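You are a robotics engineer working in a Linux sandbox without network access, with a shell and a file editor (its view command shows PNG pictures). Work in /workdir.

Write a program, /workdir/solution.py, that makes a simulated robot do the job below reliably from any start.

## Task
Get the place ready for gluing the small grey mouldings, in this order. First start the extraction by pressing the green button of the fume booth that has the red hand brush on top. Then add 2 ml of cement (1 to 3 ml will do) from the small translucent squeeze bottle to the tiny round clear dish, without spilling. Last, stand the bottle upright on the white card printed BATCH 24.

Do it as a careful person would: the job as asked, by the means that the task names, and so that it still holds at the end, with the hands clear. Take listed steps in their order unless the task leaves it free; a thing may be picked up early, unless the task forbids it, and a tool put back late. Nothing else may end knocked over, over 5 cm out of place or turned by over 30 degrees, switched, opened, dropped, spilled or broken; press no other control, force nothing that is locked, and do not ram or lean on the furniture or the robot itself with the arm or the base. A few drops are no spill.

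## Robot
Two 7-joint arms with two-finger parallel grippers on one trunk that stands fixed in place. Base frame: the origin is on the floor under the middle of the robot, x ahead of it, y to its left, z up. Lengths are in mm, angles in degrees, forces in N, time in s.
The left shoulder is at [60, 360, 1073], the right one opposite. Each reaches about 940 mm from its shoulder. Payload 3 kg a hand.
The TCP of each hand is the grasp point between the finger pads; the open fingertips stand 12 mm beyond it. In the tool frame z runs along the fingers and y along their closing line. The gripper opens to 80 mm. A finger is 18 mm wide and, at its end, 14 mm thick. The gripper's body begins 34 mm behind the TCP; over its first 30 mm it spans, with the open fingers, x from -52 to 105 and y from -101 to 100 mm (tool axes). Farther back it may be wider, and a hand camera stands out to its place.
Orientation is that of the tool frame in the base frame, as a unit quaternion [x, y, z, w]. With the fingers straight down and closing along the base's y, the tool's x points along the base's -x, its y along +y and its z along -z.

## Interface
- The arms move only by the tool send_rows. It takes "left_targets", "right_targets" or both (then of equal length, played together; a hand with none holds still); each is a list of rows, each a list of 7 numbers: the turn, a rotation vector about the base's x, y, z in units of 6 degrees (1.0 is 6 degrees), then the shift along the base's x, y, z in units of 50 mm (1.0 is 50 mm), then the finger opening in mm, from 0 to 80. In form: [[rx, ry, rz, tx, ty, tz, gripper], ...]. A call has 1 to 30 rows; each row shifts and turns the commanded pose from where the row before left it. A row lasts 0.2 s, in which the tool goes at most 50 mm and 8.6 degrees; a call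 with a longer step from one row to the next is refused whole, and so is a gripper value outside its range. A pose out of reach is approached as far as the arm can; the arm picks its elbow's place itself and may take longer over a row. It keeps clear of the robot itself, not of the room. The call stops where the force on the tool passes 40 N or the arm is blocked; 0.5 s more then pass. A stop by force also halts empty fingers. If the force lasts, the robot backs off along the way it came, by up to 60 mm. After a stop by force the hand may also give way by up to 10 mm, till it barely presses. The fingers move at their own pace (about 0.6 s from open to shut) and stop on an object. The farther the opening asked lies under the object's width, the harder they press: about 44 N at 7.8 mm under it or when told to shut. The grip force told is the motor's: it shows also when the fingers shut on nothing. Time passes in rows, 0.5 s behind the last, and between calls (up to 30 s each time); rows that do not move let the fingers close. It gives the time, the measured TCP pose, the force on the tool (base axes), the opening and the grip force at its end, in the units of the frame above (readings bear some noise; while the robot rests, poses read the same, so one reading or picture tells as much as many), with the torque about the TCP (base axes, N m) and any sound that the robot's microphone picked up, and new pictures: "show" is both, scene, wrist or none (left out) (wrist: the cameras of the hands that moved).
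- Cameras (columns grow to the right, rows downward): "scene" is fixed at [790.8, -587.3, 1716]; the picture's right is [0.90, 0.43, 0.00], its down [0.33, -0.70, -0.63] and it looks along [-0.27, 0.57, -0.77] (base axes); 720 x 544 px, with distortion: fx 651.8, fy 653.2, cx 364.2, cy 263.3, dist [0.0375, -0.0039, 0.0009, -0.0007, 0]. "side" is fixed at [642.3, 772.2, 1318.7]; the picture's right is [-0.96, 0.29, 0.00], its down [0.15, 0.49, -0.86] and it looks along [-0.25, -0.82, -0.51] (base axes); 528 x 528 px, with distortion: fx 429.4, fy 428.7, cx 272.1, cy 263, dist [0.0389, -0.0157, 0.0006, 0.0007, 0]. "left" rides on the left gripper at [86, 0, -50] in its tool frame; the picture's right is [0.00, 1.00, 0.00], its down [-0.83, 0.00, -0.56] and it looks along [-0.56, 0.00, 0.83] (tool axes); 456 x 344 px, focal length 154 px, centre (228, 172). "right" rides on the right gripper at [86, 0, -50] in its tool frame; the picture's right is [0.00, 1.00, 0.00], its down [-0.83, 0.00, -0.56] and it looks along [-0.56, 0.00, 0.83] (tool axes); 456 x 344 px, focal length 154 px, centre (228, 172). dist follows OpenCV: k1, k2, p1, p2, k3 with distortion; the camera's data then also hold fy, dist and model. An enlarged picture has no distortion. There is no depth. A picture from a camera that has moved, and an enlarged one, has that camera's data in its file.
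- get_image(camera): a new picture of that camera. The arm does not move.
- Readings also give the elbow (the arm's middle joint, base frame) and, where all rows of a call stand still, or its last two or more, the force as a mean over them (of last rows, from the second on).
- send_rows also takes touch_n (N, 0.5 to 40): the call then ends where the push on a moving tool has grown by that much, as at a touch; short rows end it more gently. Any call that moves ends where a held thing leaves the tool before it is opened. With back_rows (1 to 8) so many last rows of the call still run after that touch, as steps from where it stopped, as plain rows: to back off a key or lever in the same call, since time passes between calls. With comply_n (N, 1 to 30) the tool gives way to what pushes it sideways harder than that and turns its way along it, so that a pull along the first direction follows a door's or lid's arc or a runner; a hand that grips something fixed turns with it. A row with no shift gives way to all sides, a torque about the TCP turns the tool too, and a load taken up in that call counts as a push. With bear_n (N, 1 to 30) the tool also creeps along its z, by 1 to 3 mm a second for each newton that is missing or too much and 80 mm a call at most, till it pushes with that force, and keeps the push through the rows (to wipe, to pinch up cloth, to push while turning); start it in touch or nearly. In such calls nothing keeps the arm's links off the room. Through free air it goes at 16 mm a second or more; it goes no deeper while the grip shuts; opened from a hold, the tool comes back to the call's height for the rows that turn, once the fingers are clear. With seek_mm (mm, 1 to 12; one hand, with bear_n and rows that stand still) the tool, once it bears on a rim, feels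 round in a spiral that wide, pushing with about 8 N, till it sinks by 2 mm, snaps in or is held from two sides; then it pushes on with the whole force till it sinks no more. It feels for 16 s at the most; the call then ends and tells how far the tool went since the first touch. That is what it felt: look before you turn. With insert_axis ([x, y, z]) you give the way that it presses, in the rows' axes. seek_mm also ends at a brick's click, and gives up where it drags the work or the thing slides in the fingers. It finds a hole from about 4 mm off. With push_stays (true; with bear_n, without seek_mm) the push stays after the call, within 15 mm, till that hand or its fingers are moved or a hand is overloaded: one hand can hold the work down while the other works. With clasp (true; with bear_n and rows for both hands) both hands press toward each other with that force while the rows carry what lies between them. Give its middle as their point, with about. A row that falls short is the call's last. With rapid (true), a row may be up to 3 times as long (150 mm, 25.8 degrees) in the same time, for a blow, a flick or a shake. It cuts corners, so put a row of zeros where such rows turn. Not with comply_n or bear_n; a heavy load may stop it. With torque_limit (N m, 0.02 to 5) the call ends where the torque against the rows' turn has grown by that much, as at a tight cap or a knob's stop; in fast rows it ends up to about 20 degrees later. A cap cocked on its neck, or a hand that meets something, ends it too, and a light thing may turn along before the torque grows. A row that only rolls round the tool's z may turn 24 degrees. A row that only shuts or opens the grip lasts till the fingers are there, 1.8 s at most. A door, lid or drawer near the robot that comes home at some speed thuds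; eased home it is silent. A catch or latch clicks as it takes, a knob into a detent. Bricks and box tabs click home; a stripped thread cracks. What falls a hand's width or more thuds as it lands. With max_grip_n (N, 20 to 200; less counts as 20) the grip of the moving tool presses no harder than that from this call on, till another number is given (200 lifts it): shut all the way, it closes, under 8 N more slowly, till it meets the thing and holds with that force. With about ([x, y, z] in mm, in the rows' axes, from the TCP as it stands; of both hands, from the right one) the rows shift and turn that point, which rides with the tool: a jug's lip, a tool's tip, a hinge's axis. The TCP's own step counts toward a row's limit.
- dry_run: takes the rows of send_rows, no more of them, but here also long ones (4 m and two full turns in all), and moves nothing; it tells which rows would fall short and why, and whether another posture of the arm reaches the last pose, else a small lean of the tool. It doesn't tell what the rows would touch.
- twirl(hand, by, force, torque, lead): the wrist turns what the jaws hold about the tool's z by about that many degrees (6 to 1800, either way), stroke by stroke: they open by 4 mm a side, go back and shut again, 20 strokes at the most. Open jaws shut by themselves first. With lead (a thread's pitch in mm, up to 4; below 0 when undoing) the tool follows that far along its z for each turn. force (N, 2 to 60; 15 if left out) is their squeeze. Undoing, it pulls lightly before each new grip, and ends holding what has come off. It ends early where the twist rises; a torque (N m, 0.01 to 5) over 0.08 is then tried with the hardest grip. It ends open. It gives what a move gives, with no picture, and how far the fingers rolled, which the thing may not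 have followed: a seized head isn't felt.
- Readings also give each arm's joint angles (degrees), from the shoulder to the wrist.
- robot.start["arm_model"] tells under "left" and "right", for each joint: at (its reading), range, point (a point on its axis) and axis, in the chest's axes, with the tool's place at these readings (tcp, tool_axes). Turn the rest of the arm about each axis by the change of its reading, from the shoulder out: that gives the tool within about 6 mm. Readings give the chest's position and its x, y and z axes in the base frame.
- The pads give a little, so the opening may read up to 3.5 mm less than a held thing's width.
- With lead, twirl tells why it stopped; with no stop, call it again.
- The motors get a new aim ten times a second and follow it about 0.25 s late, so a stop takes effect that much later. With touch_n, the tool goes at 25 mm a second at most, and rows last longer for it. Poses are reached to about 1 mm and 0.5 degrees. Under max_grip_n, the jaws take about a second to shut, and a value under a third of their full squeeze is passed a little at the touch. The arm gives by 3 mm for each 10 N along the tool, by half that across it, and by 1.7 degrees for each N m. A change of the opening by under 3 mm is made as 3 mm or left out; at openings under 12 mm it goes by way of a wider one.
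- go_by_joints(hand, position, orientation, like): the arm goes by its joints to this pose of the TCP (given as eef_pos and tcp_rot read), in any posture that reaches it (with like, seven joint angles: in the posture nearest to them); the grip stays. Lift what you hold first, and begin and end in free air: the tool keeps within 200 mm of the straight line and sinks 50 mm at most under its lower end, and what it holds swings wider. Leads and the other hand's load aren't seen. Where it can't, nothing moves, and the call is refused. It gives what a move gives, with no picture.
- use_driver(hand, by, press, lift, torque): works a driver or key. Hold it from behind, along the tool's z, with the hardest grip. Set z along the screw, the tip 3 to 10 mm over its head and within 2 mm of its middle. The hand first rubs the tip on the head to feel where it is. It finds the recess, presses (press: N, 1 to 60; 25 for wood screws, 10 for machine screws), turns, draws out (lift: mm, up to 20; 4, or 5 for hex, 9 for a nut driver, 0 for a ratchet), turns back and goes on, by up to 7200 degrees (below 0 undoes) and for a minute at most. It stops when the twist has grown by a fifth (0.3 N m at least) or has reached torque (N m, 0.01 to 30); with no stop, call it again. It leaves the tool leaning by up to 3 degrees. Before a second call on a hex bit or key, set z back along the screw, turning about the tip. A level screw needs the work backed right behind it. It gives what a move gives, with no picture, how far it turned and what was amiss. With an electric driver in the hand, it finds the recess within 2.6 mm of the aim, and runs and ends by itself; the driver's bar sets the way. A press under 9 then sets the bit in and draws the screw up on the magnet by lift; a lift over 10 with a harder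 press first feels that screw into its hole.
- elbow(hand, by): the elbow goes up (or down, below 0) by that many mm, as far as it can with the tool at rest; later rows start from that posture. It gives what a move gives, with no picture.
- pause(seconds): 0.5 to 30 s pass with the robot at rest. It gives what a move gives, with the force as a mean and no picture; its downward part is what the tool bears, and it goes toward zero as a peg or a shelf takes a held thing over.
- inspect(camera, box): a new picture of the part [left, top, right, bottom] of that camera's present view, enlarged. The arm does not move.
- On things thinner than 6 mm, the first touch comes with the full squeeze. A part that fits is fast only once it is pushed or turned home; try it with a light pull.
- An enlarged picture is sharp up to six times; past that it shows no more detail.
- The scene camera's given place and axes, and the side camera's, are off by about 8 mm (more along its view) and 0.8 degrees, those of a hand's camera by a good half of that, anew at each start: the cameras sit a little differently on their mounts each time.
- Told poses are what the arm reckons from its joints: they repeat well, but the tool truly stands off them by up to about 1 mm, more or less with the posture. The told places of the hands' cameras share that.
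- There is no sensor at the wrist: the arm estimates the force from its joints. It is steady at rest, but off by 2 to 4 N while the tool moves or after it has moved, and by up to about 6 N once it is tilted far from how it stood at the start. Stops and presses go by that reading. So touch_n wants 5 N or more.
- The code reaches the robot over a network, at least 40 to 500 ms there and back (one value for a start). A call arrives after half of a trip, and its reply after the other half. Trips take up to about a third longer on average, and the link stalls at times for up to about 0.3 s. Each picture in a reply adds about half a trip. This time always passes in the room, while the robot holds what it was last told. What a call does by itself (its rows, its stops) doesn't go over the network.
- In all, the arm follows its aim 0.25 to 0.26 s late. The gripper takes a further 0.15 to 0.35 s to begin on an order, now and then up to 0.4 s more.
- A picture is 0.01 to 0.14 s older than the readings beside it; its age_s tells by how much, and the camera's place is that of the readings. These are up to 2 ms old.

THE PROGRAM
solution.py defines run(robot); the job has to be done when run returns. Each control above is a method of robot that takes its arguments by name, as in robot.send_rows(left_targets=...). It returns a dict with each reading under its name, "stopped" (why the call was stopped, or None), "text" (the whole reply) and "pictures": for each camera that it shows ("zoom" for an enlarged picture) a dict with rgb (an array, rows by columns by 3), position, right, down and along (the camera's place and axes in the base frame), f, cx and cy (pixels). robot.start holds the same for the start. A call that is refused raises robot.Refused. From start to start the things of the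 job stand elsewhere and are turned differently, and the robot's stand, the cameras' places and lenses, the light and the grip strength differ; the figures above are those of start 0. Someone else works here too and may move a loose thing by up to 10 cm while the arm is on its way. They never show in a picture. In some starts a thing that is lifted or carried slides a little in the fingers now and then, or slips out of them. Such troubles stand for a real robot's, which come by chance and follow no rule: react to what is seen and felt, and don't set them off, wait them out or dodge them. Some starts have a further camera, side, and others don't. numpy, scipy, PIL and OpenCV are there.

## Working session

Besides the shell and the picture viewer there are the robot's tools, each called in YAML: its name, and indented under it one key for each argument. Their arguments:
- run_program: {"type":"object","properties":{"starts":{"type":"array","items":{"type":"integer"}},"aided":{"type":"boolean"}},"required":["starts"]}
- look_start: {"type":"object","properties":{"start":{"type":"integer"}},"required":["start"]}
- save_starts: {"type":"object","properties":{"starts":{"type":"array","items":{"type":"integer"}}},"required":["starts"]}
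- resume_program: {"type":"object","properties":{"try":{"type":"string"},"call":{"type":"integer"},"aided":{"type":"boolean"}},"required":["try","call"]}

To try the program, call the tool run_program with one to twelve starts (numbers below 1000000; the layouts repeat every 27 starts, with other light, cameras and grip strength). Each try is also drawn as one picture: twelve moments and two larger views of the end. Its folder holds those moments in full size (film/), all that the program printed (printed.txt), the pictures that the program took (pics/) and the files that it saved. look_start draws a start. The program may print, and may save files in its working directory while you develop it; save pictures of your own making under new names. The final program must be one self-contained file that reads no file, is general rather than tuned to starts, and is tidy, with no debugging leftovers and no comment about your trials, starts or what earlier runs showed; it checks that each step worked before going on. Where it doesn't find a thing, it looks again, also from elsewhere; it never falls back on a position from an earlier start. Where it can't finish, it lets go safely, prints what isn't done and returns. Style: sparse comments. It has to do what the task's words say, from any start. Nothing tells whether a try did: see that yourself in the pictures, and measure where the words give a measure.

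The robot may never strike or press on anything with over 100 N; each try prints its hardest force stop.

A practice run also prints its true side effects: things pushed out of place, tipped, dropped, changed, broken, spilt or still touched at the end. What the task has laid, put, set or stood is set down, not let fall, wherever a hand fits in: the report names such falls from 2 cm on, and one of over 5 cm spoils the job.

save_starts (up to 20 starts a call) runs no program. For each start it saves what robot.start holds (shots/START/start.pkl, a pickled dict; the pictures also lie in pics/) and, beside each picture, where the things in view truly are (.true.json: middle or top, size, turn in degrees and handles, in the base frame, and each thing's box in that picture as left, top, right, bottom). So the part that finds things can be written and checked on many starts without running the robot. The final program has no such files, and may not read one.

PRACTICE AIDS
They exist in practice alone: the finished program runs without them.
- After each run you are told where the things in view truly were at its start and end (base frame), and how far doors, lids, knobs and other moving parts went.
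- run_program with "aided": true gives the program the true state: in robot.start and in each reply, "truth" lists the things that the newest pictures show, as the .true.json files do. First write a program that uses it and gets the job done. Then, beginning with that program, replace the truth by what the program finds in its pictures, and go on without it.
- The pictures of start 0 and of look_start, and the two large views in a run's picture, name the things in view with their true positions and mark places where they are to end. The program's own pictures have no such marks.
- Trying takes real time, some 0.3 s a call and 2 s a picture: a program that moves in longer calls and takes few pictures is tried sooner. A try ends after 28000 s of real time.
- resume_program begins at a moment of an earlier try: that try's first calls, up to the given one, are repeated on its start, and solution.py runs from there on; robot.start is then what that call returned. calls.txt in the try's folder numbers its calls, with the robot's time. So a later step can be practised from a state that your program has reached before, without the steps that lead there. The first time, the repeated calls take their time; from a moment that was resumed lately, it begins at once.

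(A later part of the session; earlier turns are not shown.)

View /workdir/view/a.png

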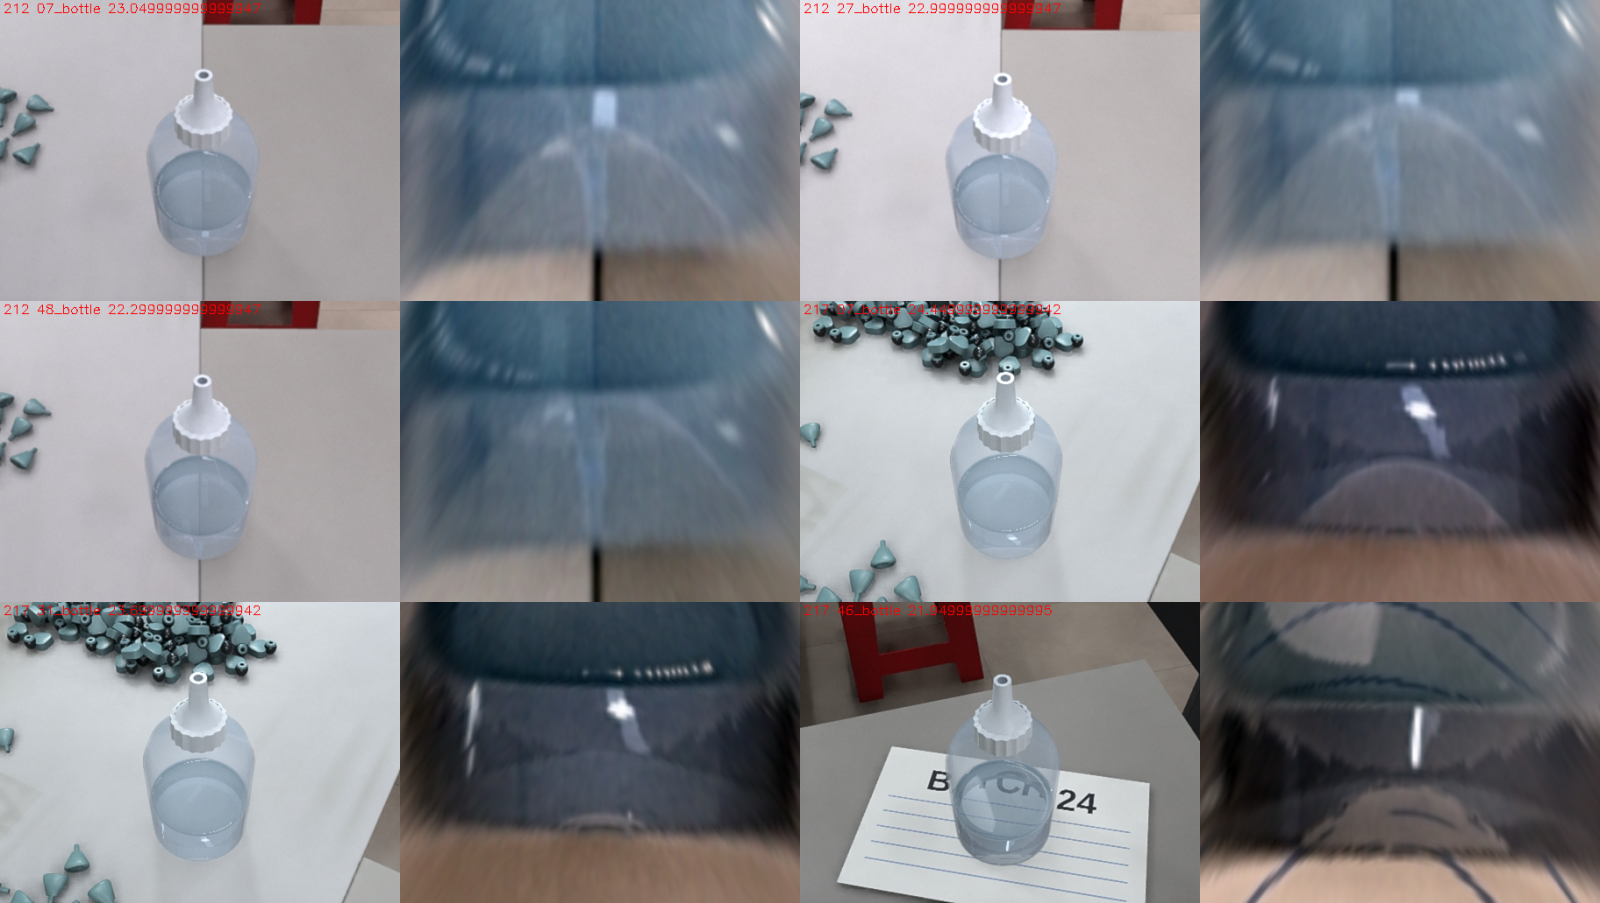

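```bash
cd /workdir && ls && wc -l src/*.py
```

```text
build.py
dev.py
e.py
e1.py
e10.py
e11.py
e12.py
e2.py
e3.py
e4.py
e5.py
e6.py
e7.py
e8.py
e9.py
ed.py
fh.dat
kin.py
lev1.py
lib0.py
mk.py
mont.py
mp.py
orth.py
ov.py
pics
r1.py
r2.py
r2base.py
r3.py
runs
shots
solution.py
src
src_v1
src_v2
src_v3
src_v4
src_v5
start0
t_bot.py
t_but.py
t_cal.py
t_card.py
t_d2.py
t_dish.py
t_dish3.py
t_dl.py
t_dl2.py
t_ds.py
t_dw.py
t_ex.py
t_fb.py
t_fd.py
t_fd2.py
t_fd3.py
t_fd4.py
t_fd5.py
t_feas.py
t_fh.py
t_fh2.py
t_fill.py
t_fill2.py
t_geo.py
t_h2.py
t_h3.py
t_hold.py
t_hold2.py
t_hp.py
t_lev.py
t_lev2.py
t_lev3.py
t_lev4.py
t_lev5.py
t_lev6.py
t_low.py
t_lv10.py
t_lv11.py
t_lv12.py
t_lv13.py
t_lv7.py
t_lv8.py
t_lv9.py
t_ly.py
t_mv.py
t_nw.py
t_nw2.py
t_nw3.py
t_nw4.py
t_pad.py
t_pitch.py
t_plane.py
t_prof.py
t_pz.py
t_rect.py
t_rh.py
t_rh2.py
t_scan.py
t_sd.py
t_sd2.py
t_sing.py
tab.py
tl.py
view
x1.py
x2.py
x3.py
x4.py
x5.py
   77 src/a_base.py
  263 src/b_motion.py
  152 src/c_camera.py
  215 src/d_find.py
  599 src/e_job.py
 1306 total
```

```bash
cd /workdir && cat src/a_base.py src/b_motion.py
```

```text
"""Start the booth's extraction, dose cement into the dish, stand the bottle on the card."""
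from collections import namedtuple
from contextlib import suppress
from functools import partial

import cv2
import numpy as np
from scipy import ndimage, signal
from scipy.spatial.transform import Rotation

# Lengths in mm, angles in degrees. A pose is (x, y, z, heading, pitch): the heading points to the
# hand camera's side, and the pitch swings the fingers from straight down toward the heading.
BENCH = 750.0
UP = np.array([0.0, 0.0, 1.0])
GOOD_MARGIN, LEAST_MARGIN = 20.0, 4.0
OPEN, SHUT = 80.0, 0.0


class Failure(Exception):
    pass


class NoWay(Failure):
    pass


class Stopped(Failure):
    pass


class Slipped(Failure):
    pass


class Slid(Failure):
    pass


def flat(heading):
    a = np.radians(heading)
    return np.stack([np.cos(a), np.sin(a), np.zeros_like(a)], -1)


def bearing(vector):
    return np.degrees(np.arctan2(vector[1], vector[0]))


def wrap(angle, period=360.0):
    return (angle + period / 2) % period - period / 2


def on_bench(point, height=0.0):
    return np.array([point[0], point[1], BENCH + height])


def attitude(heading, pitch):
    ahead = flat(heading)
    c, s = np.cos(np.radians(pitch))[..., None], np.sin(np.radians(pitch))[..., None]
    return np.stack([c * ahead + s * UP, np.cross(ahead, UP), s * ahead - c * UP], -1)


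def pose(point, heading, pitch):
    return np.array([*point, heading, pitch], float)


def gap(a, b):
    return float(np.hypot(a[0] - b[0], a[1] - b[1]))


def apart(poses, other):
    """How far poses lie from another one, with a degree counted as 2 mm."""
    off = poses - other
    return np.hypot(np.linalg.norm(off[..., :3], axis=-1), 2 * np.linalg.norm(wrap(off[..., 3:]), axis=-1))


def straight(start, goal):
    return [[(start + goal) / 2]]


class Chain:
    """Kinematics of one arm, for many postures at once."""

    def __init__(self, start, side):
        model = start["arm_model"][side]
        chest, axes = np.array(start["chest position"]), np.array(start["chest axes"])
        self.zero = np.array(model["at"])
        self.limits = np.array(model["range"])
        self.points = np.array(model["point"]) @ axes + chest
        self.axes = np.array(model["axis"]) @ axes
        self.tcp = np.array(model["tcp"]) @ axes + chest
        self.tool = Rotation.from_matrix((np.array(model["tool_axes"]) @ axes).T).as_matrix()

    def forward(self, joints):
        turn, shift = np.tile(np.eye(3), (len(joints), 1, 1)), 0.0
        points, axes = [], []
        for point, axis, angle in zip(self.points, self.axes, np.radians(joints - self.zero).T):
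            points.append(turn @ point + shift)
            axes.append(turn @ axis)
            turn = turn @ Rotation.from_rotvec(np.outer(angle, axis)).as_matrix()
            shift = points[-1] - turn @ point
        return turn @ self.tcp + shift, turn @ self.tool, np.stack(points, 1), np.stack(axes, 1)

    def track(self, joints, poses):
        """Least-motion step to the poses; gives the joints, their places and the miss in mm."""
        wanted = attitude(poses[:, 3], poses[:, 4])
        for _ in range(3):
            tcp, tool, points, axes = self.forward(joints)
            twist = Rotation.from_matrix(wanted @ tool.transpose(0, 2, 1)).as_rotvec()
            miss = np.hstack([(poses[:, :3] - tcp) / 300, twist])
            jac = np.concatenate([np.cross(axes, tcp[:, None] - points) / 300, axes], 2)
            push = np.linalg.solve(jac.transpose(0, 2, 1) @ jac + 1e-4 * np.eye(6), miss[..., None])
            joints = joints + np.degrees(jac @ push)[..., 0]
        return joints, points, 300 * np.linalg.norm(miss, axis=1)


class Obstacles:
    """What stands about, as footprints with a top and a bottom height over the bench."""
    CELL, CORNER, SHAPE = 3.0, np.array([-300.0, -1200.0]), (530, 800)

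    def __init__(self):
        self.layers = {}
        self.cells = np.moveaxis(np.indices(self.SHAPE), 0, -1) * self.CELL + self.CORNER

    def put(self, name, mask, top, bottom=-BENCH):
        self.layers.pop(name, None)
        if mask.any():
            self.layers[name] = (ndimage.distance_transform_edt(~mask) * self.CELL, top, bottom)

    def erase(self, name, mask):
        if name in self.layers:
            distance, *heights = self.layers[name]
            self.put(name, (distance == 0) & ~mask, *heights)

    def disc(self, centre, radius):
        return np.linalg.norm(self.cells - centre[:2], axis=-1) <= radius

    def index(self, points):
        index = np.rint((points[..., :2] - self.CORNER) / self.CELL).astype(int)
        return tuple(np.moveaxis(np.clip(index, 0, np.array(self.SHAPE) - 1), -1, 0))

    def distance(self, points, names):
        return np.min([self.layers[name][0][self.index(points)] for name in names if name in self.layers], 0)

    def clearance(self, points, radii, skip=()):
        """Least gap to anything; heights are known better than outlines, so they count threefold."""
        i, j = self.index(points)
        height = points[..., 2] - BENCH
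        free = 3 * (height - radii)
        for name, (distance, top, bottom) in self.layers.items():
            if name not in skip:
                over = np.maximum(height - top, bottom - height)
                apart = np.hypot(distance[i, j], np.maximum(over, 0))
                free = np.minimum(free, np.maximum(apart - radii, 3 * (over - radii)))
        return free.min(-1)


# Outline of the hand without its fingers in tool axes, as balls (x, y, z, radius).
HAND = np.array(
    [(x, y, z, 0) for x in (-32, 32) for y in range(-100, 101, 25) for z in (-36, -70, -100)]
    + [(x, y, z, 0) for x, z in ((-52, -43), (-52, -75), (101, -53), (112, -72), (78, -42))
       for y in (-24, -8, 8, 24)]
    + [(-72, y, -110, 0) for y in (-60, -30, 0, 30, 60)]
    + [(0, 0, z, 56) for z in (-140, -180, -215, -245)], float)


class Link:
    """The robot, with its latest readings."""

    def __init__(self, robot):
        self.robot, self.state = robot, dict(robot.start)

    def call(self, control, **arguments):
        try:
            reply = getattr(self.robot, control)(**arguments)
        except self.robot.Refused as refusal:
            raise Failure(f"the robot refused a call ({refusal})") from None
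        self.state.update(reply)
        return reply


class Arm:
    def __init__(self, link, side, obstacles):
        self.link, self.side, self.obstacles = link, side, obstacles
        self.chain = Chain(link.robot.start, side)
        self.shoulder = self.chain.points[0]
        self.opening, self.hold, self.stops = OPEN, None, []
        self.camera = Camera(self)

    def read(self, name):
        return np.array(self.link.state[f"{self.side}_{name}"], float)

    @property
    def tool(self):
        return Rotation.from_quat(self.read("tcp_rot")).as_matrix()

    @property
    def pose(self):
        x, y, z = self.tool.T
        return pose(self.read("eef_pos"), bearing([-y[1], y[0]]), np.degrees(np.arctan2(x[2], -z[2])))

    def outline(self, opening):
        fingers = [(x, side * (opening / 2 + y), z, 0) for x in (-10, 10) for side in (-1, 1) for y in (-6, 16) for z in (12, -15)]
        return np.vstack([HAND, fingers, *([self.hold.balls()] if self.hold else [])])

    def clearance(self, balls, poses, skip):
        points = poses[:, None, :3] + balls[:, :3] @ attitude(poses[:, 3], poses[:, 4]).transpose(0, 2, 1)
        return self.obstacles.clearance(points, balls[:, 3], skip)

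    def margin(self, balls, poses, joints, points, skip):
        """Degrees to a joint's limit, or mm to an obstacle; little is left where the arm was stopped before."""
        along, (low, high) = np.linspace(0, 1, 5)[:, None], self.chain.limits.T
        forearm = points[:, None, 4] * (1 - along) + points[:, None, 3] * along
        return np.min([np.minimum(joints - low, high - joints).min(1), self.clearance(balls, poses, skip),
                       self.obstacles.clearance(forearm, 72.0, skip),
                       *(LEAST_MARGIN + 1 + apart(poses, stop) / 6 for stop in self.stops)], 0)

    def rate(self, balls, routes, skip, skip_from):
        """The worst margin on each route; from a tight spot, the first bit of the way may be as tight."""
        here, joints = self.pose, self.read("joint angles")[None]
        relief = max(LEAST_MARGIN + 2 - self.margin(balls, here[None], joints, self.chain.forward(joints)[2], ())[0], 0)
        at, joints = np.tile(here, (len(routes), 1)), np.tile(joints, (len(routes), 1))
        worst = np.full(len(routes), GOOD_MARGIN)
        for leg, goal in enumerate(routes.transpose(1, 0, 2)):
            steps = int(np.max(np.abs(goal - at) / [15, 15, 15, 6, 6])) + 1
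            for share in np.arange(1, steps + 1) / steps:
                live = worst > 0
                if not live.any():
                    return worst
                now = (at + share * (goal - at))[live]
                moved, points, miss = self.chain.track(joints[live], now)
                margin = self.margin(balls, now, moved, points, skip if leg >= skip_from else ())
                margin += relief * np.maximum(1 - apart(now, here) / 60, 0)
                worst[live] = np.min([worst[live], margin, 30 - 10 * miss, 40 - np.abs(moved - joints[live]).max(1)], 0)
                joints[live] = moved
            at = goal
        return worst

    def choose(self, plans, bonus=0.0, leads=None, skip=(), opening=OPEN):
        """The best of the plans (lists of poses) as (its index, the way there, its poses)."""
        here, balls, routes, indices = self.pose, self.outline(opening), [], []
        for index, plan in enumerate(np.array(plans, float)):
            if self.clearance(balls, plan, skip).min() <= LEAST_MARGIN:
                continue
            for turns in (-720, -360, 0, 360, 720):
                turned = plan + [0, 0, 0, turns, 0]
                if abs(turned[0, 3] - here[3]) <= 270:
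                    for lead in (leads or self.free_leads)(here, turned[0]):
                        routes.append([*lead, *turned])
                        indices.append(index)
        if not routes:
            raise NoWay("there is no room for the hand")
        routes, count = np.array(routes), len(lead)
        margins = self.rate(balls, routes, skip, count + 1)
        steps = np.abs(np.diff(routes, axis=1, prepend=np.tile(here, (len(routes), 1, 1))))
        effort = (steps / [150, 150, 150, 60, 60]).sum((1, 2))
        merit = margins - 0.6 * effort + np.broadcast_to(bonus, len(plans))[indices]
        best = np.argmax(np.where(margins > LEAST_MARGIN, merit, -np.inf))
        if margins[best] <= LEAST_MARGIN:
            raise NoWay("no safe way for the arm was found")
        return indices[best], routes[best, :count + 1], routes[best, count + 1:]

    def free_leads(self, start, goal):
        """Ways through free air: straight, over the top, or by way of an easy posture."""
        def raised(p, z, pitch):
            return pose([p[0], p[1], max(p[2], z)], p[3], pitch)
        middle = (start + goal) / 2
        easy = pose(on_bench(self.shoulder, 330) + 420 * flat(bearing(middle[:3] - self.shoulder)), middle[3], 0)
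        return [[start, start, goal],
                [raised(start, BENCH + 200, start[4]), raised(middle, BENCH + 200, middle[4]),
                 raised(goal, BENCH + 200, goal[4])],
                [raised(start, BENCH + 200, start[4]), raised(middle, BENCH + 280, 0),
                 raised(goal, BENCH + 200, goal[4])],
                [raised(start, BENCH + 200, start[4]), easy, raised(goal, BENCH + 200, goal[4])]]

    def reach(self, poses, **options):
        """Go to the best one of the poses."""
        for _ in range(3):
            with suppress(Stopped):
                return self.go(self.choose([[p] for p in poses], **options)[1])
        raise NoWay("the arm was stopped on every way")

    def send(self, rows, shut_from=None, **options):
        rows = np.c_[rows, np.full(len(rows), self.opening)]
        if shut_from is not None:
            rows[shut_from:, 6] = self.opening = SHUT
        reply = self.link.call("send_rows", **{f"{self.side}_targets": rows.tolist()}, **options)
        if "left the tool" in (reply["stopped"] or ""):
            raise Slipped("the bottle slipped out of the fingers")
        if reply["stopped"] and "touch_n" not in options:
            raise Stopped(f"the arm was stopped ({reply['stopped']})")
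        return reply

    def follow(self, path, **options):
        """Pass through the poses, one a row."""
        tools = np.concatenate([self.tool[None], attitude(path[:, 3], path[:, 4])])
        turns = Rotation.from_matrix(tools[1:] @ tools[:-1].transpose(0, 2, 1)).as_rotvec(degrees=True)
        shifts = np.diff(path[:, :3], axis=0, prepend=self.read("eef_pos")[None])
        rows, parts = np.hstack([turns / 6, shifts / 50]), int(np.linalg.norm(turns[0]) / 8) + 1
        reply = self.send(np.vstack([rows[:1] / parts] * parts + [rows[1:]]), **options)
        twist = np.degrees(Rotation.from_matrix(self.tool @ tools[-1].T).magnitude())
        if not reply["stopped"] and (np.linalg.norm(self.read("eef_pos") - path[-1, :3]) > 7 or twist > 3):
            raise Stopped("the arm fell short of its aim")
        return reply

    def path(self, route, step, turn):
        """Poses from here along the route, so many mm and degrees apart at most."""
        at, path = self.pose, []
        route = np.array(route, float)
        route[:, 3] -= 360 * round((route[0, 3] - at[3]) / 360)
        for goal in route:
            count = int(np.ceil(max(np.linalg.norm((goal - at)[:3]) / step, np.hypot(*(goal - at)[3:]) / turn) - 0.01))
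            path += [at + (goal - at) * k / count for k in range(1, count + 1)]
            at = goal
        return np.array(path or [at])

    def go(self, route, step=40.0, turn=7.0, **options):
        start, path = self.pose, self.path(route, step, turn)
        try:
            for part in np.array_split(path, -(-len(path) // 27)):
                reply = self.follow(part, **options)
                if reply["stopped"]:
                    break
        except Stopped:
            self.back_off(np.vstack([start, path]))
            raise
        return reply

    def back_off(self, path):
        """Note where the arm was stopped, and go back a little along the path."""
        self.stops.append(self.pose)
        distances = apart(path, self.pose)
        last = max(np.argmin(distances), 1)
        first = max(np.flatnonzero(distances[:last] > 40), default=0)
        with suppress(Stopped):
            self.follow(self.path(path[first:last][::-1], 25, 6)[:27])

    def fingers(self, opening, rows=4, **options):
        self.opening = opening
        self.send(np.zeros((rows, 6)), **options)
        return float(self.read("grip_force"))
```

```bash
cd /workdir && cat src/c_camera.py src/d_find.py
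```

```text
class View:
    """A hand camera's picture, with the camera's corrected place and axes."""

    def __init__(self, rgb, f, centre, position, axes):
        self.rgb, self.f, self.centre, self.position, self.axes = rgb, f, centre, position, axes
        self.hide_hand = True

    def reframed(self, origin, frame, hide_hand=True):
        """The same view in a world where the frame stands on the bench."""
        view = View(self.rgb, self.f, self.centre, (self.position - origin) @ frame + BENCH * UP, self.axes @ frame)
        view.hide_hand = hide_hand
        return view

    def project(self, points):
        local = (points - self.position) @ self.axes.T
        return self.centre + self.f * local[..., :2] / np.maximum(local[..., 2:], 1e-3)

    def ray(self, pixels):
        local = (np.asarray(pixels, float) - self.centre) / self.f
        ray = local @ self.axes[:2] + self.axes[2]
        return ray / np.linalg.norm(ray, axis=-1, keepdims=True)

    def hit(self, pixels, z):
        ray = self.ray(pixels)
        return self.position + ray * (z - self.position[2]) / ray[..., 2:]

    def sample(self, points):
        """The colours at a grid of points, and which of them are in view and clear of the hand."""
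        pixels = self.project(points).astype(np.float32)
        inside = np.all((pixels > 0) & (pixels < np.array(self.rgb.shape[1::-1]) - 1), -1)
        spacings = np.linalg.norm(np.diff(pixels, axis=1), axis=-1)[inside[:, 1:]]
        blur = np.clip(0.45 * np.median(spacings), 0.3, 6) if spacings.size else 1.0
        smooth = cv2.GaussianBlur(self.rgb.astype(np.float32), None, blur)
        colours = cv2.remap(smooth, pixels[..., 0], pixels[..., 1], cv2.INTER_LINEAR, borderMode=cv2.BORDER_REPLICATE)
        across, down = np.moveaxis((pixels - self.centre) / self.f, -1, 0)
        hand = (down > 0.25) & ((np.abs(across) > 0.28) | (down > 0.85))
        return colours, inside & ~(hand & self.hide_hand)


def slopes(colours):
    """The colours' relative change along the grid's two axes, as one complex number a channel."""
    image = np.log(colours + 10)
    first, second = (ndimage.gaussian_filter(image, (1, 1, 0), order) for order in ((1, 0, 0), (0, 1, 0)))
    return first + 1j * second


def peak(scores):
    """The highest score and its place in the grid, between the cells."""
    cell = np.unravel_index(np.argmax(scores), scores.shape)
    place = np.array(cell, float)
    for axis, line in enumerate((scores[:, cell[1]], scores[cell[0]])):
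        if 0 < cell[axis] < len(line) - 1:
            before, top, after = line[cell[axis] - 1:cell[axis] + 2]
            place[axis] += 0.5 * (before - after) / min(before - 2 * top + after, -1e-9)
    return scores[cell], place


# An open finger's pad as the camera sees it: mm across and down from the TCP, square to the sight.
PAD = np.array([(39.6, -12.8), (50.5, -12.9), (54.7, 0.7), (45.9, 8.6), (38.2, 8.6), (36.9, 3.1),
                (37.8, 1.4), (36.0, -0.8), (35.7, -4.6), (36.7, -8.5), (38.7, -9.8), (38.4, -11.2)])


def mount_shift(view, tcp, tool):
    """How far the camera sits off its told place, in tool axes, by the open pads; None if unsure."""
    step, told = 0.25, view.position
    plane = np.array([tool[:, 1], np.cross(tcp - told, tool[:, 1]) / np.linalg.norm(tcp - told)])
    middle = PAD.mean(0)
    shape = cv2.fillPoly(np.zeros((121, 121), np.uint8), [np.int32(16 * ((PAD - middle) / step + 60))], 255, cv2.LINE_AA, 4)
    outline = slopes(300.0 - shape.T[..., None])[..., 0]
    outline /= np.abs(outline).sum()
    offsets = (np.moveaxis(np.indices((241, 241)), 0, -1) - 120) * step
    for _ in range(4):
        seen, scores = [], []
        for side in ([-1, 1], [1, 1]):
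            edges = slopes(view.sample(tcp + (middle + offsets) * side @ plane)[0]).mean(-1)
            edges /= np.abs(edges) + 0.02
            score, cell = peak(signal.correlate(edges, outline, "same", "fft").real)
            seen.append((middle + (cell - 120) * step) * side)
            scores.append(score)
        scale = (seen[1][0] - seen[0][0]) / (2 * middle[0])
        view.position = tcp + middle[1] * plane[1] - (tcp + np.mean(seen, 0) @ plane - view.position) / scale
    shift = (view.position - told) @ tool
    sure = min(scores) > 0.3 and abs(seen[0][1] - seen[1][1]) < 2.5 and np.linalg.norm(shift) < 25
    return shift if sure else None


class Camera:
    def __init__(self, arm):
        self.arm = arm
        self.whole = arm.link.robot.start["pictures"][arm.side]
        self.offset = (self.whole["position"] - arm.read("eef_pos")) @ arm.tool
        self.axes = np.array([self.whole[k] for k in ("right", "down", "along")]) @ arm.tool

    def view(self, picture):
        tool, centre = self.arm.tool, np.array([picture["cx"], picture["cy"]]) - 0.5
        return View(picture["rgb"], picture["f"], centre, self.arm.read("eef_pos") + tool @ self.offset, self.axes @ tool.T)

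    def calibrate(self):
        """Correct the camera's place on the hand, if the open pads stand out from what is behind them."""
        tcp, tool = self.arm.read("eef_pos"), self.arm.tool
        shift = mount_shift(self.look([tcp - 75 * tool[:, 1], tcp + 75 * tool[:, 1]]), tcp, tool)
        if shift is not None:
            self.offset = self.offset + shift
        return shift is not None

    def enlarge(self, box):
        box = [int(round(v)) for v in box]
        return self.view(self.arm.link.call("inspect", camera=self.arm.side, box=box)["pictures"]["zoom"])

    def look(self, points=None):
        """A picture: the whole view, or the part round the points, enlarged."""
        side = self.arm.side
        if points is None:
            return self.view(self.arm.link.call("get_image", camera=side)["pictures"][side])
        size = np.array(self.whole["rgb"].shape[1::-1])
        pixels = np.clip(self.view(self.whole).project(np.asarray(points)), 0, size)
        low, high = pixels.min(0), pixels.max(0)
        half = size / 2 * np.clip(np.max((high - low) / size), 1 / 6, 1)
        middle = np.clip((low + high) / 2, half, size - half)
        return self.enlarge([*(middle - half), *(middle + half)])

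    def panorama(self):
        """The view ahead of the fingers, put together from four threefold enlargements."""
        whole = self.view(self.whole)
        width, height = np.array(whole.rgb.shape[1::-1]) / 3
        size = int(6 * width - 24), int(6 * height - 24)
        f, centre = 3 * whole.f, 3 * (whole.centre - [width / 2 + 4, 1])
        canvas = np.zeros((*size[::-1], 3), np.float32)
        for top in (0, height - 4):
            for left in (width / 2 + 2, 3 * width / 2 - 2):
                tile = self.enlarge([left, top, left + width, top + height])
                warp = np.c_[np.eye(2) * f / tile.f, centre - tile.centre * f / tile.f]
                part = cv2.warpAffine(tile.rgb + np.float32(1), warp, size, flags=cv2.INTER_CUBIC)
                filled = ndimage.binary_erosion(part.any(2), iterations=4, border_value=1)
                shared = filled & canvas.any(2)
                gain = np.median(canvas[shared] / np.maximum(part[shared], 1), 0) if shared.any() else 1.0
                canvas[filled] = part[filled] * gain
        canvas *= 150 / np.median(canvas)
        return View(np.clip(canvas, 0, 255).astype(np.uint8), f, centre, whole.position, whole.axes)

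    def stance(self, target, distance, heading, pitch, lean=17.0):
        """The pose that has the target that far from the camera, so many degrees off the tool's z."""
        sight = attitude(heading, pitch - lean)[:, 2]
        return pose(target - distance * sight - attitude(heading, pitch) @ self.offset, heading, pitch)


def around(centre, reach, low=0.0, high=0.0):
    """Points that bound an upright cylinder on the bench."""
    ring = on_bench(centre) + reach * flat(np.arange(0.0, 360.0, 30.0))
    return np.vstack([ring + low * UP, ring + high * UP])


# The booth, measured from its green button's face: ahead into the booth, to the left, over the bench.
BOOTH_FRONT, BOOTH_TOP, BOOTH_LINTEL = 8.0, 315.0, 240.0
BOOTH_SPAN, BOOTH_MOUTH = (-52.0, 665.0), (62.0, 636.0)
BENCH_MIDDLE = (-300.0, 450.0)
STATIONS = (((-390, 540), (-220, 370)), ((-250, 620), (-400, 330)), ((-170, 500), (-420, 720), (-300, 200)))
BUTTON_HEIGHT, BUTTON_RADIUS, BUTTON_DEPTH, STOP_ABOVE = 148.0, 14.0, 7.0, 87.0

# Round things as (height, radius) circles.
BOTTLE_RADIUS, BOTTLE_BORE, BOTTLE_SHOULDER, BOTTLE_TIP = 21.0, 20.1, 48.0, 83.0
BOTTLE_RINGS = ((1.5, BOTTLE_RADIUS), (BOTTLE_SHOULDER, BOTTLE_RADIUS), (68.5, 9.8), (BOTTLE_TIP, 2.75))
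BOTTLE_PROFILE = np.array([(0, 18), (3, 21), (48, 21), (55, 18), (61.5, 9.8), (68.5, 9.8), (68.5, 4), (83, 2.75)])
NOZZLE_RADII = (1.6, 2.6)
DISH_RADIUS, DISH_BORE, DISH_TOP = 17.0, 15.2, 7.0
DISH_RINGS = ((DISH_TOP, DISH_RADIUS), (4.0, DISH_BORE))
CARD_SIZE, CARD_TOP = np.array([127.0, 76.0]), 2.0


def tints(colours):
    """Masks of the strongly red, green, blue and yellow parts."""
    hue, strength, value = np.moveaxis(cv2.cvtColor(colours.astype(np.float32), cv2.COLOR_RGB2HSV), -1, 0)
    ranges = {"red": (0, 20, 0.5), "green": (150, 26, 0.45), "blue": (218, 20, 0.55), "yellow": (54, 14, 0.55)}
    return {name: (np.abs(wrap(hue - middle)) < width) & (strength > least) & (value > 30)
            for name, (middle, width, least) in ranges.items()}


def blobs(mask):
    _, _, stats, centres = cv2.connectedComponentsWithStats(mask.astype(np.uint8))
    return list(zip(centres[1:], stats[1:, cv2.CC_STAT_AREA]))


def hulls(mask, least):
    """The convex hulls of the mask's parts that have at least so many cells."""
    filled = np.zeros(mask.shape, np.uint8)
    for outline in cv2.findContours(mask.astype(np.uint8), cv2.RETR_EXTERNAL, cv2.CHAIN_APPROX_NONE)[0]:
        if cv2.contourArea(outline) >= least:
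            cv2.fillConvexPoly(filled, cv2.convexHull(outline), 1)
    return filled > 0


def find_buttons(view):
    """The green buttons that have a red one above them."""
    masks, found = tints(view.rgb), []
    for pixel, area in blobs(masks["green"]):
        point = view.hit(pixel, BENCH + BUTTON_HEIGHT)
        depth = (point - view.position) @ view.axes[2]
        if depth < 50 or not 0.3 < area * (depth / view.f / BUTTON_RADIUS) ** 2 / np.pi < 2.5:
            continue
        above = view.project(point + STOP_ABOVE * UP)
        if any(np.linalg.norm(red - above) < 25 * view.f / depth and 0.4 < size / area < 8
               for red, size in blobs(masks["red"])):
            found.append(point)
    return found


def room_heading(views, near):
    """Of the four ways in which the furniture's level edges run, the one nearest a heading."""
    headings, votes = near + np.arange(-45, 45, 0.1), 0.0
    for view in views:
        masks = tints(view.rgb)
        loose = ndimage.binary_dilation(masks["blue"] | masks["yellow"], iterations=int(view.f / 30))
        lines = cv2.createLineSegmentDetector().detect(cv2.cvtColor(view.rgb, cv2.COLOR_RGB2GRAY))[0].reshape(-1, 2, 2)
        ends = view.ray(lines[~ndimage.map_coordinates(loose, lines.mean(1).T[::-1], order=0)])
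        normals = np.cross(ends[:, 0], ends[:, 1])
        lengths = np.linalg.norm(normals[:, :2], axis=1)
        off = wrap(headings[:, None] - bearing(normals.T), 90)
        votes = votes + np.exp(-0.5 * off ** 2) @ (lengths * (lengths > 0.05))
    return headings[np.argmax(votes)]


def level_grid(centre, reach, step, height=0.0):
    count = int(reach / step)
    offsets = (np.moveaxis(np.indices((2 * count + 1, 2 * count + 1)), 0, -1) - count) * step
    return on_bench(centre, height) + np.pad(offsets, ((0, 0), (0, 0), (0, 1)))


def mouldings(colours, seen, step):
    """Where the mouldings, which are greener than the bench, hide what is behind them."""
    green = np.log(colours[..., 1] + 10) - np.log(colours[..., 0] + 10)
    light = colours.mean(-1)
    bench = np.median(green[seen & (light >= np.median(light[seen]))])
    return ndimage.binary_dilation(ndimage.gaussian_filter(green - bench, 0.5 / step) > 0.15, iterations=max(1, round(1 / step)))


def ring_scores(view, points, radius, in_heap):
    """For each point of a level grid, how well edges follow a circle round it (1 at best)."""
    step = np.linalg.norm(points[0, 1] - points[0, 0])
    colours, seen = view.sample(points)
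    if not seen.any():
        return np.zeros(seen.shape)
    bare = ~mouldings(colours, seen, step) if in_heap else np.ones_like(seen)
    edges = (slopes(colours) ** 2).sum(-1)
    size = np.abs(edges) + 1e-12
    weight = seen * bare * size / (size + 6 * np.percentile(size[seen], 30))
    span = int(radius / step) + 4
    x, y = np.indices((2 * span + 1, 2 * span + 1)) - span
    band = np.exp(-0.5 * ((np.hypot(x, y) - radius / step) / 0.8) ** 2)
    band /= band.sum()
    radial = np.exp(-2j * np.arctan2(y, x))
    scores = np.mean([signal.fftconvolve(weight * (edges / size) ** n, band * radial ** n, "same").real
                      for n in range(1, 7 if in_heap else 4)], 0)
    return scores / np.maximum(1 - signal.fftconvolve(1.0 - bare, band, "same"), 0.45)


def round_scores(rings, view, centre, reach, step, in_heap=False):
    return np.mean([ring_scores(view, level_grid(centre, reach, step, height), radius, in_heap) for height, radius in rings], 0)


def outline_scores(edges, corners, step, period):
    """For each cell, how well edges face into an outline round it: (best score, its turn)."""
    span = int(np.linalg.norm(corners, axis=1).max() / step) + 5
    best, turns = np.full(edges.shape, -1.0), np.zeros(edges.shape)
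    for turn in np.arange(0.0, period, 2.5):
        turned = corners @ np.array([flat(turn), flat(turn + 90)])[:, :2]
        shape = cv2.fillPoly(np.zeros((2 * span + 1,) * 2, np.uint8), [np.int32(16 * (turned / step + span))], 255, cv2.LINE_AA, 4)
        outline = slopes(shape.T[..., None] + 1e3)[..., 0]
        scores = signal.correlate(edges, outline / np.abs(outline).sum(), "same", "fft").real
        turns[scores > best] = turn
        best = np.maximum(best, scores)
    return best, turns


def card_scores(view, centre, reach, step):
    """How well a bright rectangle of the card's size, with dark print on it, lies round each point."""
    colours, seen = view.sample(level_grid(centre, reach, step, CARD_TOP))
    edges = slopes(colours).mean(-1)
    corners = CARD_SIZE / 2 * np.array([(1, 1), (-1, 1), (-1, -1), (1, -1)])
    scores, _ = outline_scores(seen * edges / (np.abs(edges) + 0.02), corners, step, 180)
    grey = colours.mean(-1)
    ink = grey < 0.75 * ndimage.grey_closing(grey, int(9 / step) + 1)
    return scores * (ndimage.uniform_filter(1.0 * ink, int(CARD_SIZE[1] / step)) > 0.005)


def fallen_fit(view, centre, reach, step):
    """How well a lying bottle's bluish outline fits with its foot at each point, and its heading there."""
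    colours, seen = view.sample(level_grid(centre, reach, step, BOTTLE_RADIUS))
    edges = slopes(colours) @ [-1.0, 0.0, 1.0]
    corners = np.vstack([BOTTLE_PROFILE, BOTTLE_PROFILE[::-1] * [1, -1]])
    return outline_scores(seen * edges / (np.abs(edges) + 0.006), corners, step, 360)


def best_place(scorer, view, centre, reach, step):
    score, cell = peak(scorer(view, centre, reach, step))
    return score, level_grid(centre, reach, step)[0, 0] + [*(cell * step), 0]


def find_held(view):
    """The nozzle's tip and the shoulder's middle of a bottle seen from its tip; None if there is none."""
    def circles(height, radii, centre, reach, step):
        score, place = best_place(partial(round_scores, [(height, r) for r in radii]), view, centre, reach, step)
        return score, place + height * UP

    def nozzle(near, rises, reach, step):
        return max((circles(near[2] - BENCH + rise, NOZZLE_RADII, near, reach, step) for rise in rises), key=lambda f: f[0])

    def bottle(guess):
        score, tip = nozzle(guess, np.arange(-3.5, 4, 0.5), 6, 0.08)
        roundness, shoulder = circles(tip[2] - BENCH - BOTTLE_TIP + BOTTLE_SHOULDER, [BOTTLE_BORE], tip, 38, 0.3)
        return score * roundness, (tip, shoulder)

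    expected = on_bench([0, 0], BOTTLE_TIP)
    best = bottle(expected)
    if best[0] < 0.3:
        best = max(best, bottle(nozzle(expected, np.arange(-15, 10, 4), 20, 0.2)[1]), key=lambda f: f[0])
    return best[1] if best[0] > 0.16 else None


def wall_steps(view, centre, radius, heading, heights):
    """How steeply the red rises with the height on a round wall, about a heading."""
    wall = centre + radius * flat(heading + np.arange(-55, 55, 1.5))
    red = np.log(view.sample(wall + heights[:, None, None] * UP)[0] + 10) @ [1.0, -0.35, -0.35]
    return np.median(ndimage.gaussian_filter(red, (5, 2), (1, 0)), 1)


def fill_level(view, bottle):
    """The cement's height in the bottle, from its surface's near and far edge; None if it isn't clear."""
    _, bottle = best_place(partial(round_scores, [(BOTTLE_TIP, r) for r in NOZZLE_RADII]), view, bottle, 6, 0.08)
    heights, away = np.arange(8.0, 38.0, 0.1), bearing(bottle - view.position)
    edges = np.array([wall_steps(view, bottle, BOTTLE_BORE, away, heights),
                      -wall_steps(view, bottle, BOTTLE_BORE, away + 180, heights)])
    both = ndimage.gaussian_filter1d(np.maximum(edges, 0), 6).prod(0)
    edges *= np.abs(heights - heights[np.argmax(both)]) < 1.4
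    return heights[edges.argmax(1)].mean() if edges.max(1).min() > 0.0008 else None


def dish_level(view, dish):
    """The bluish cement's height on the dish's far wall; None if it isn't clear."""
    grid = level_grid(dish, 24, 0.5, 5.0)
    colours, seen = view.sample(grid)
    bare, radii = ~mouldings(colours, seen, 0.5), np.linalg.norm((grid - dish)[..., :2], axis=-1)
    blue = np.log(colours[..., 2] + 10) - np.log(colours[..., 0] + 10)
    inside, outside = (blue[bare & (np.abs(radii - DISH_RADIUS - off) < 2)] for off in (-4.5, 4.5))
    tint = np.median(inside) - np.median(outside) if inside.size and outside.size else 0.0
    heights = np.arange(2.0, 10.0, 0.1)
    steps = wall_steps(view, dish, DISH_BORE, bearing(dish - view.position), heights)
    clear = tint > 0.08 and steps.max() > 0.003 and bare[radii < DISH_RADIUS].mean() > 0.93
    return heights[np.argmax(steps)] if clear else None


def clutter(view, points):
    """Where small dark things lie on the bench, among a level grid of points."""
    colours, seen = view.sample(points)
    red = colours[..., 0].astype(np.uint8)
    dark = (red < 0.76 * cv2.medianBlur(red, 61)) | tints(colours)["red"]
    return ndimage.binary_opening(dark & seen, np.ones((2, 2)))


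# How to score a thing; its radius and height; the grid's step from afar and from near; the least
# score from near; how many places are worth a look.
Kind = namedtuple("Kind", "scorer radius top coarse fine least guesses")
KINDS = {"bottle": Kind(partial(round_scores, BOTTLE_RINGS), BOTTLE_RADIUS, BOTTLE_TIP, 1.0, 0.4, 0.26, 3),
         "fallen": Kind(lambda *grid: fallen_fit(*grid)[0], BOTTLE_TIP, 2 * BOTTLE_RADIUS, 2.0, 0.8, 0.53, 3),
         "card": Kind(card_scores, 74.0, CARD_TOP, 2.0, 1.0, 0.45, 2),
         "dish": Kind(partial(round_scores, DISH_RINGS, in_heap=True), DISH_RADIUS, DISH_TOP, 1.0, 0.3, 0.26, 12)}
```

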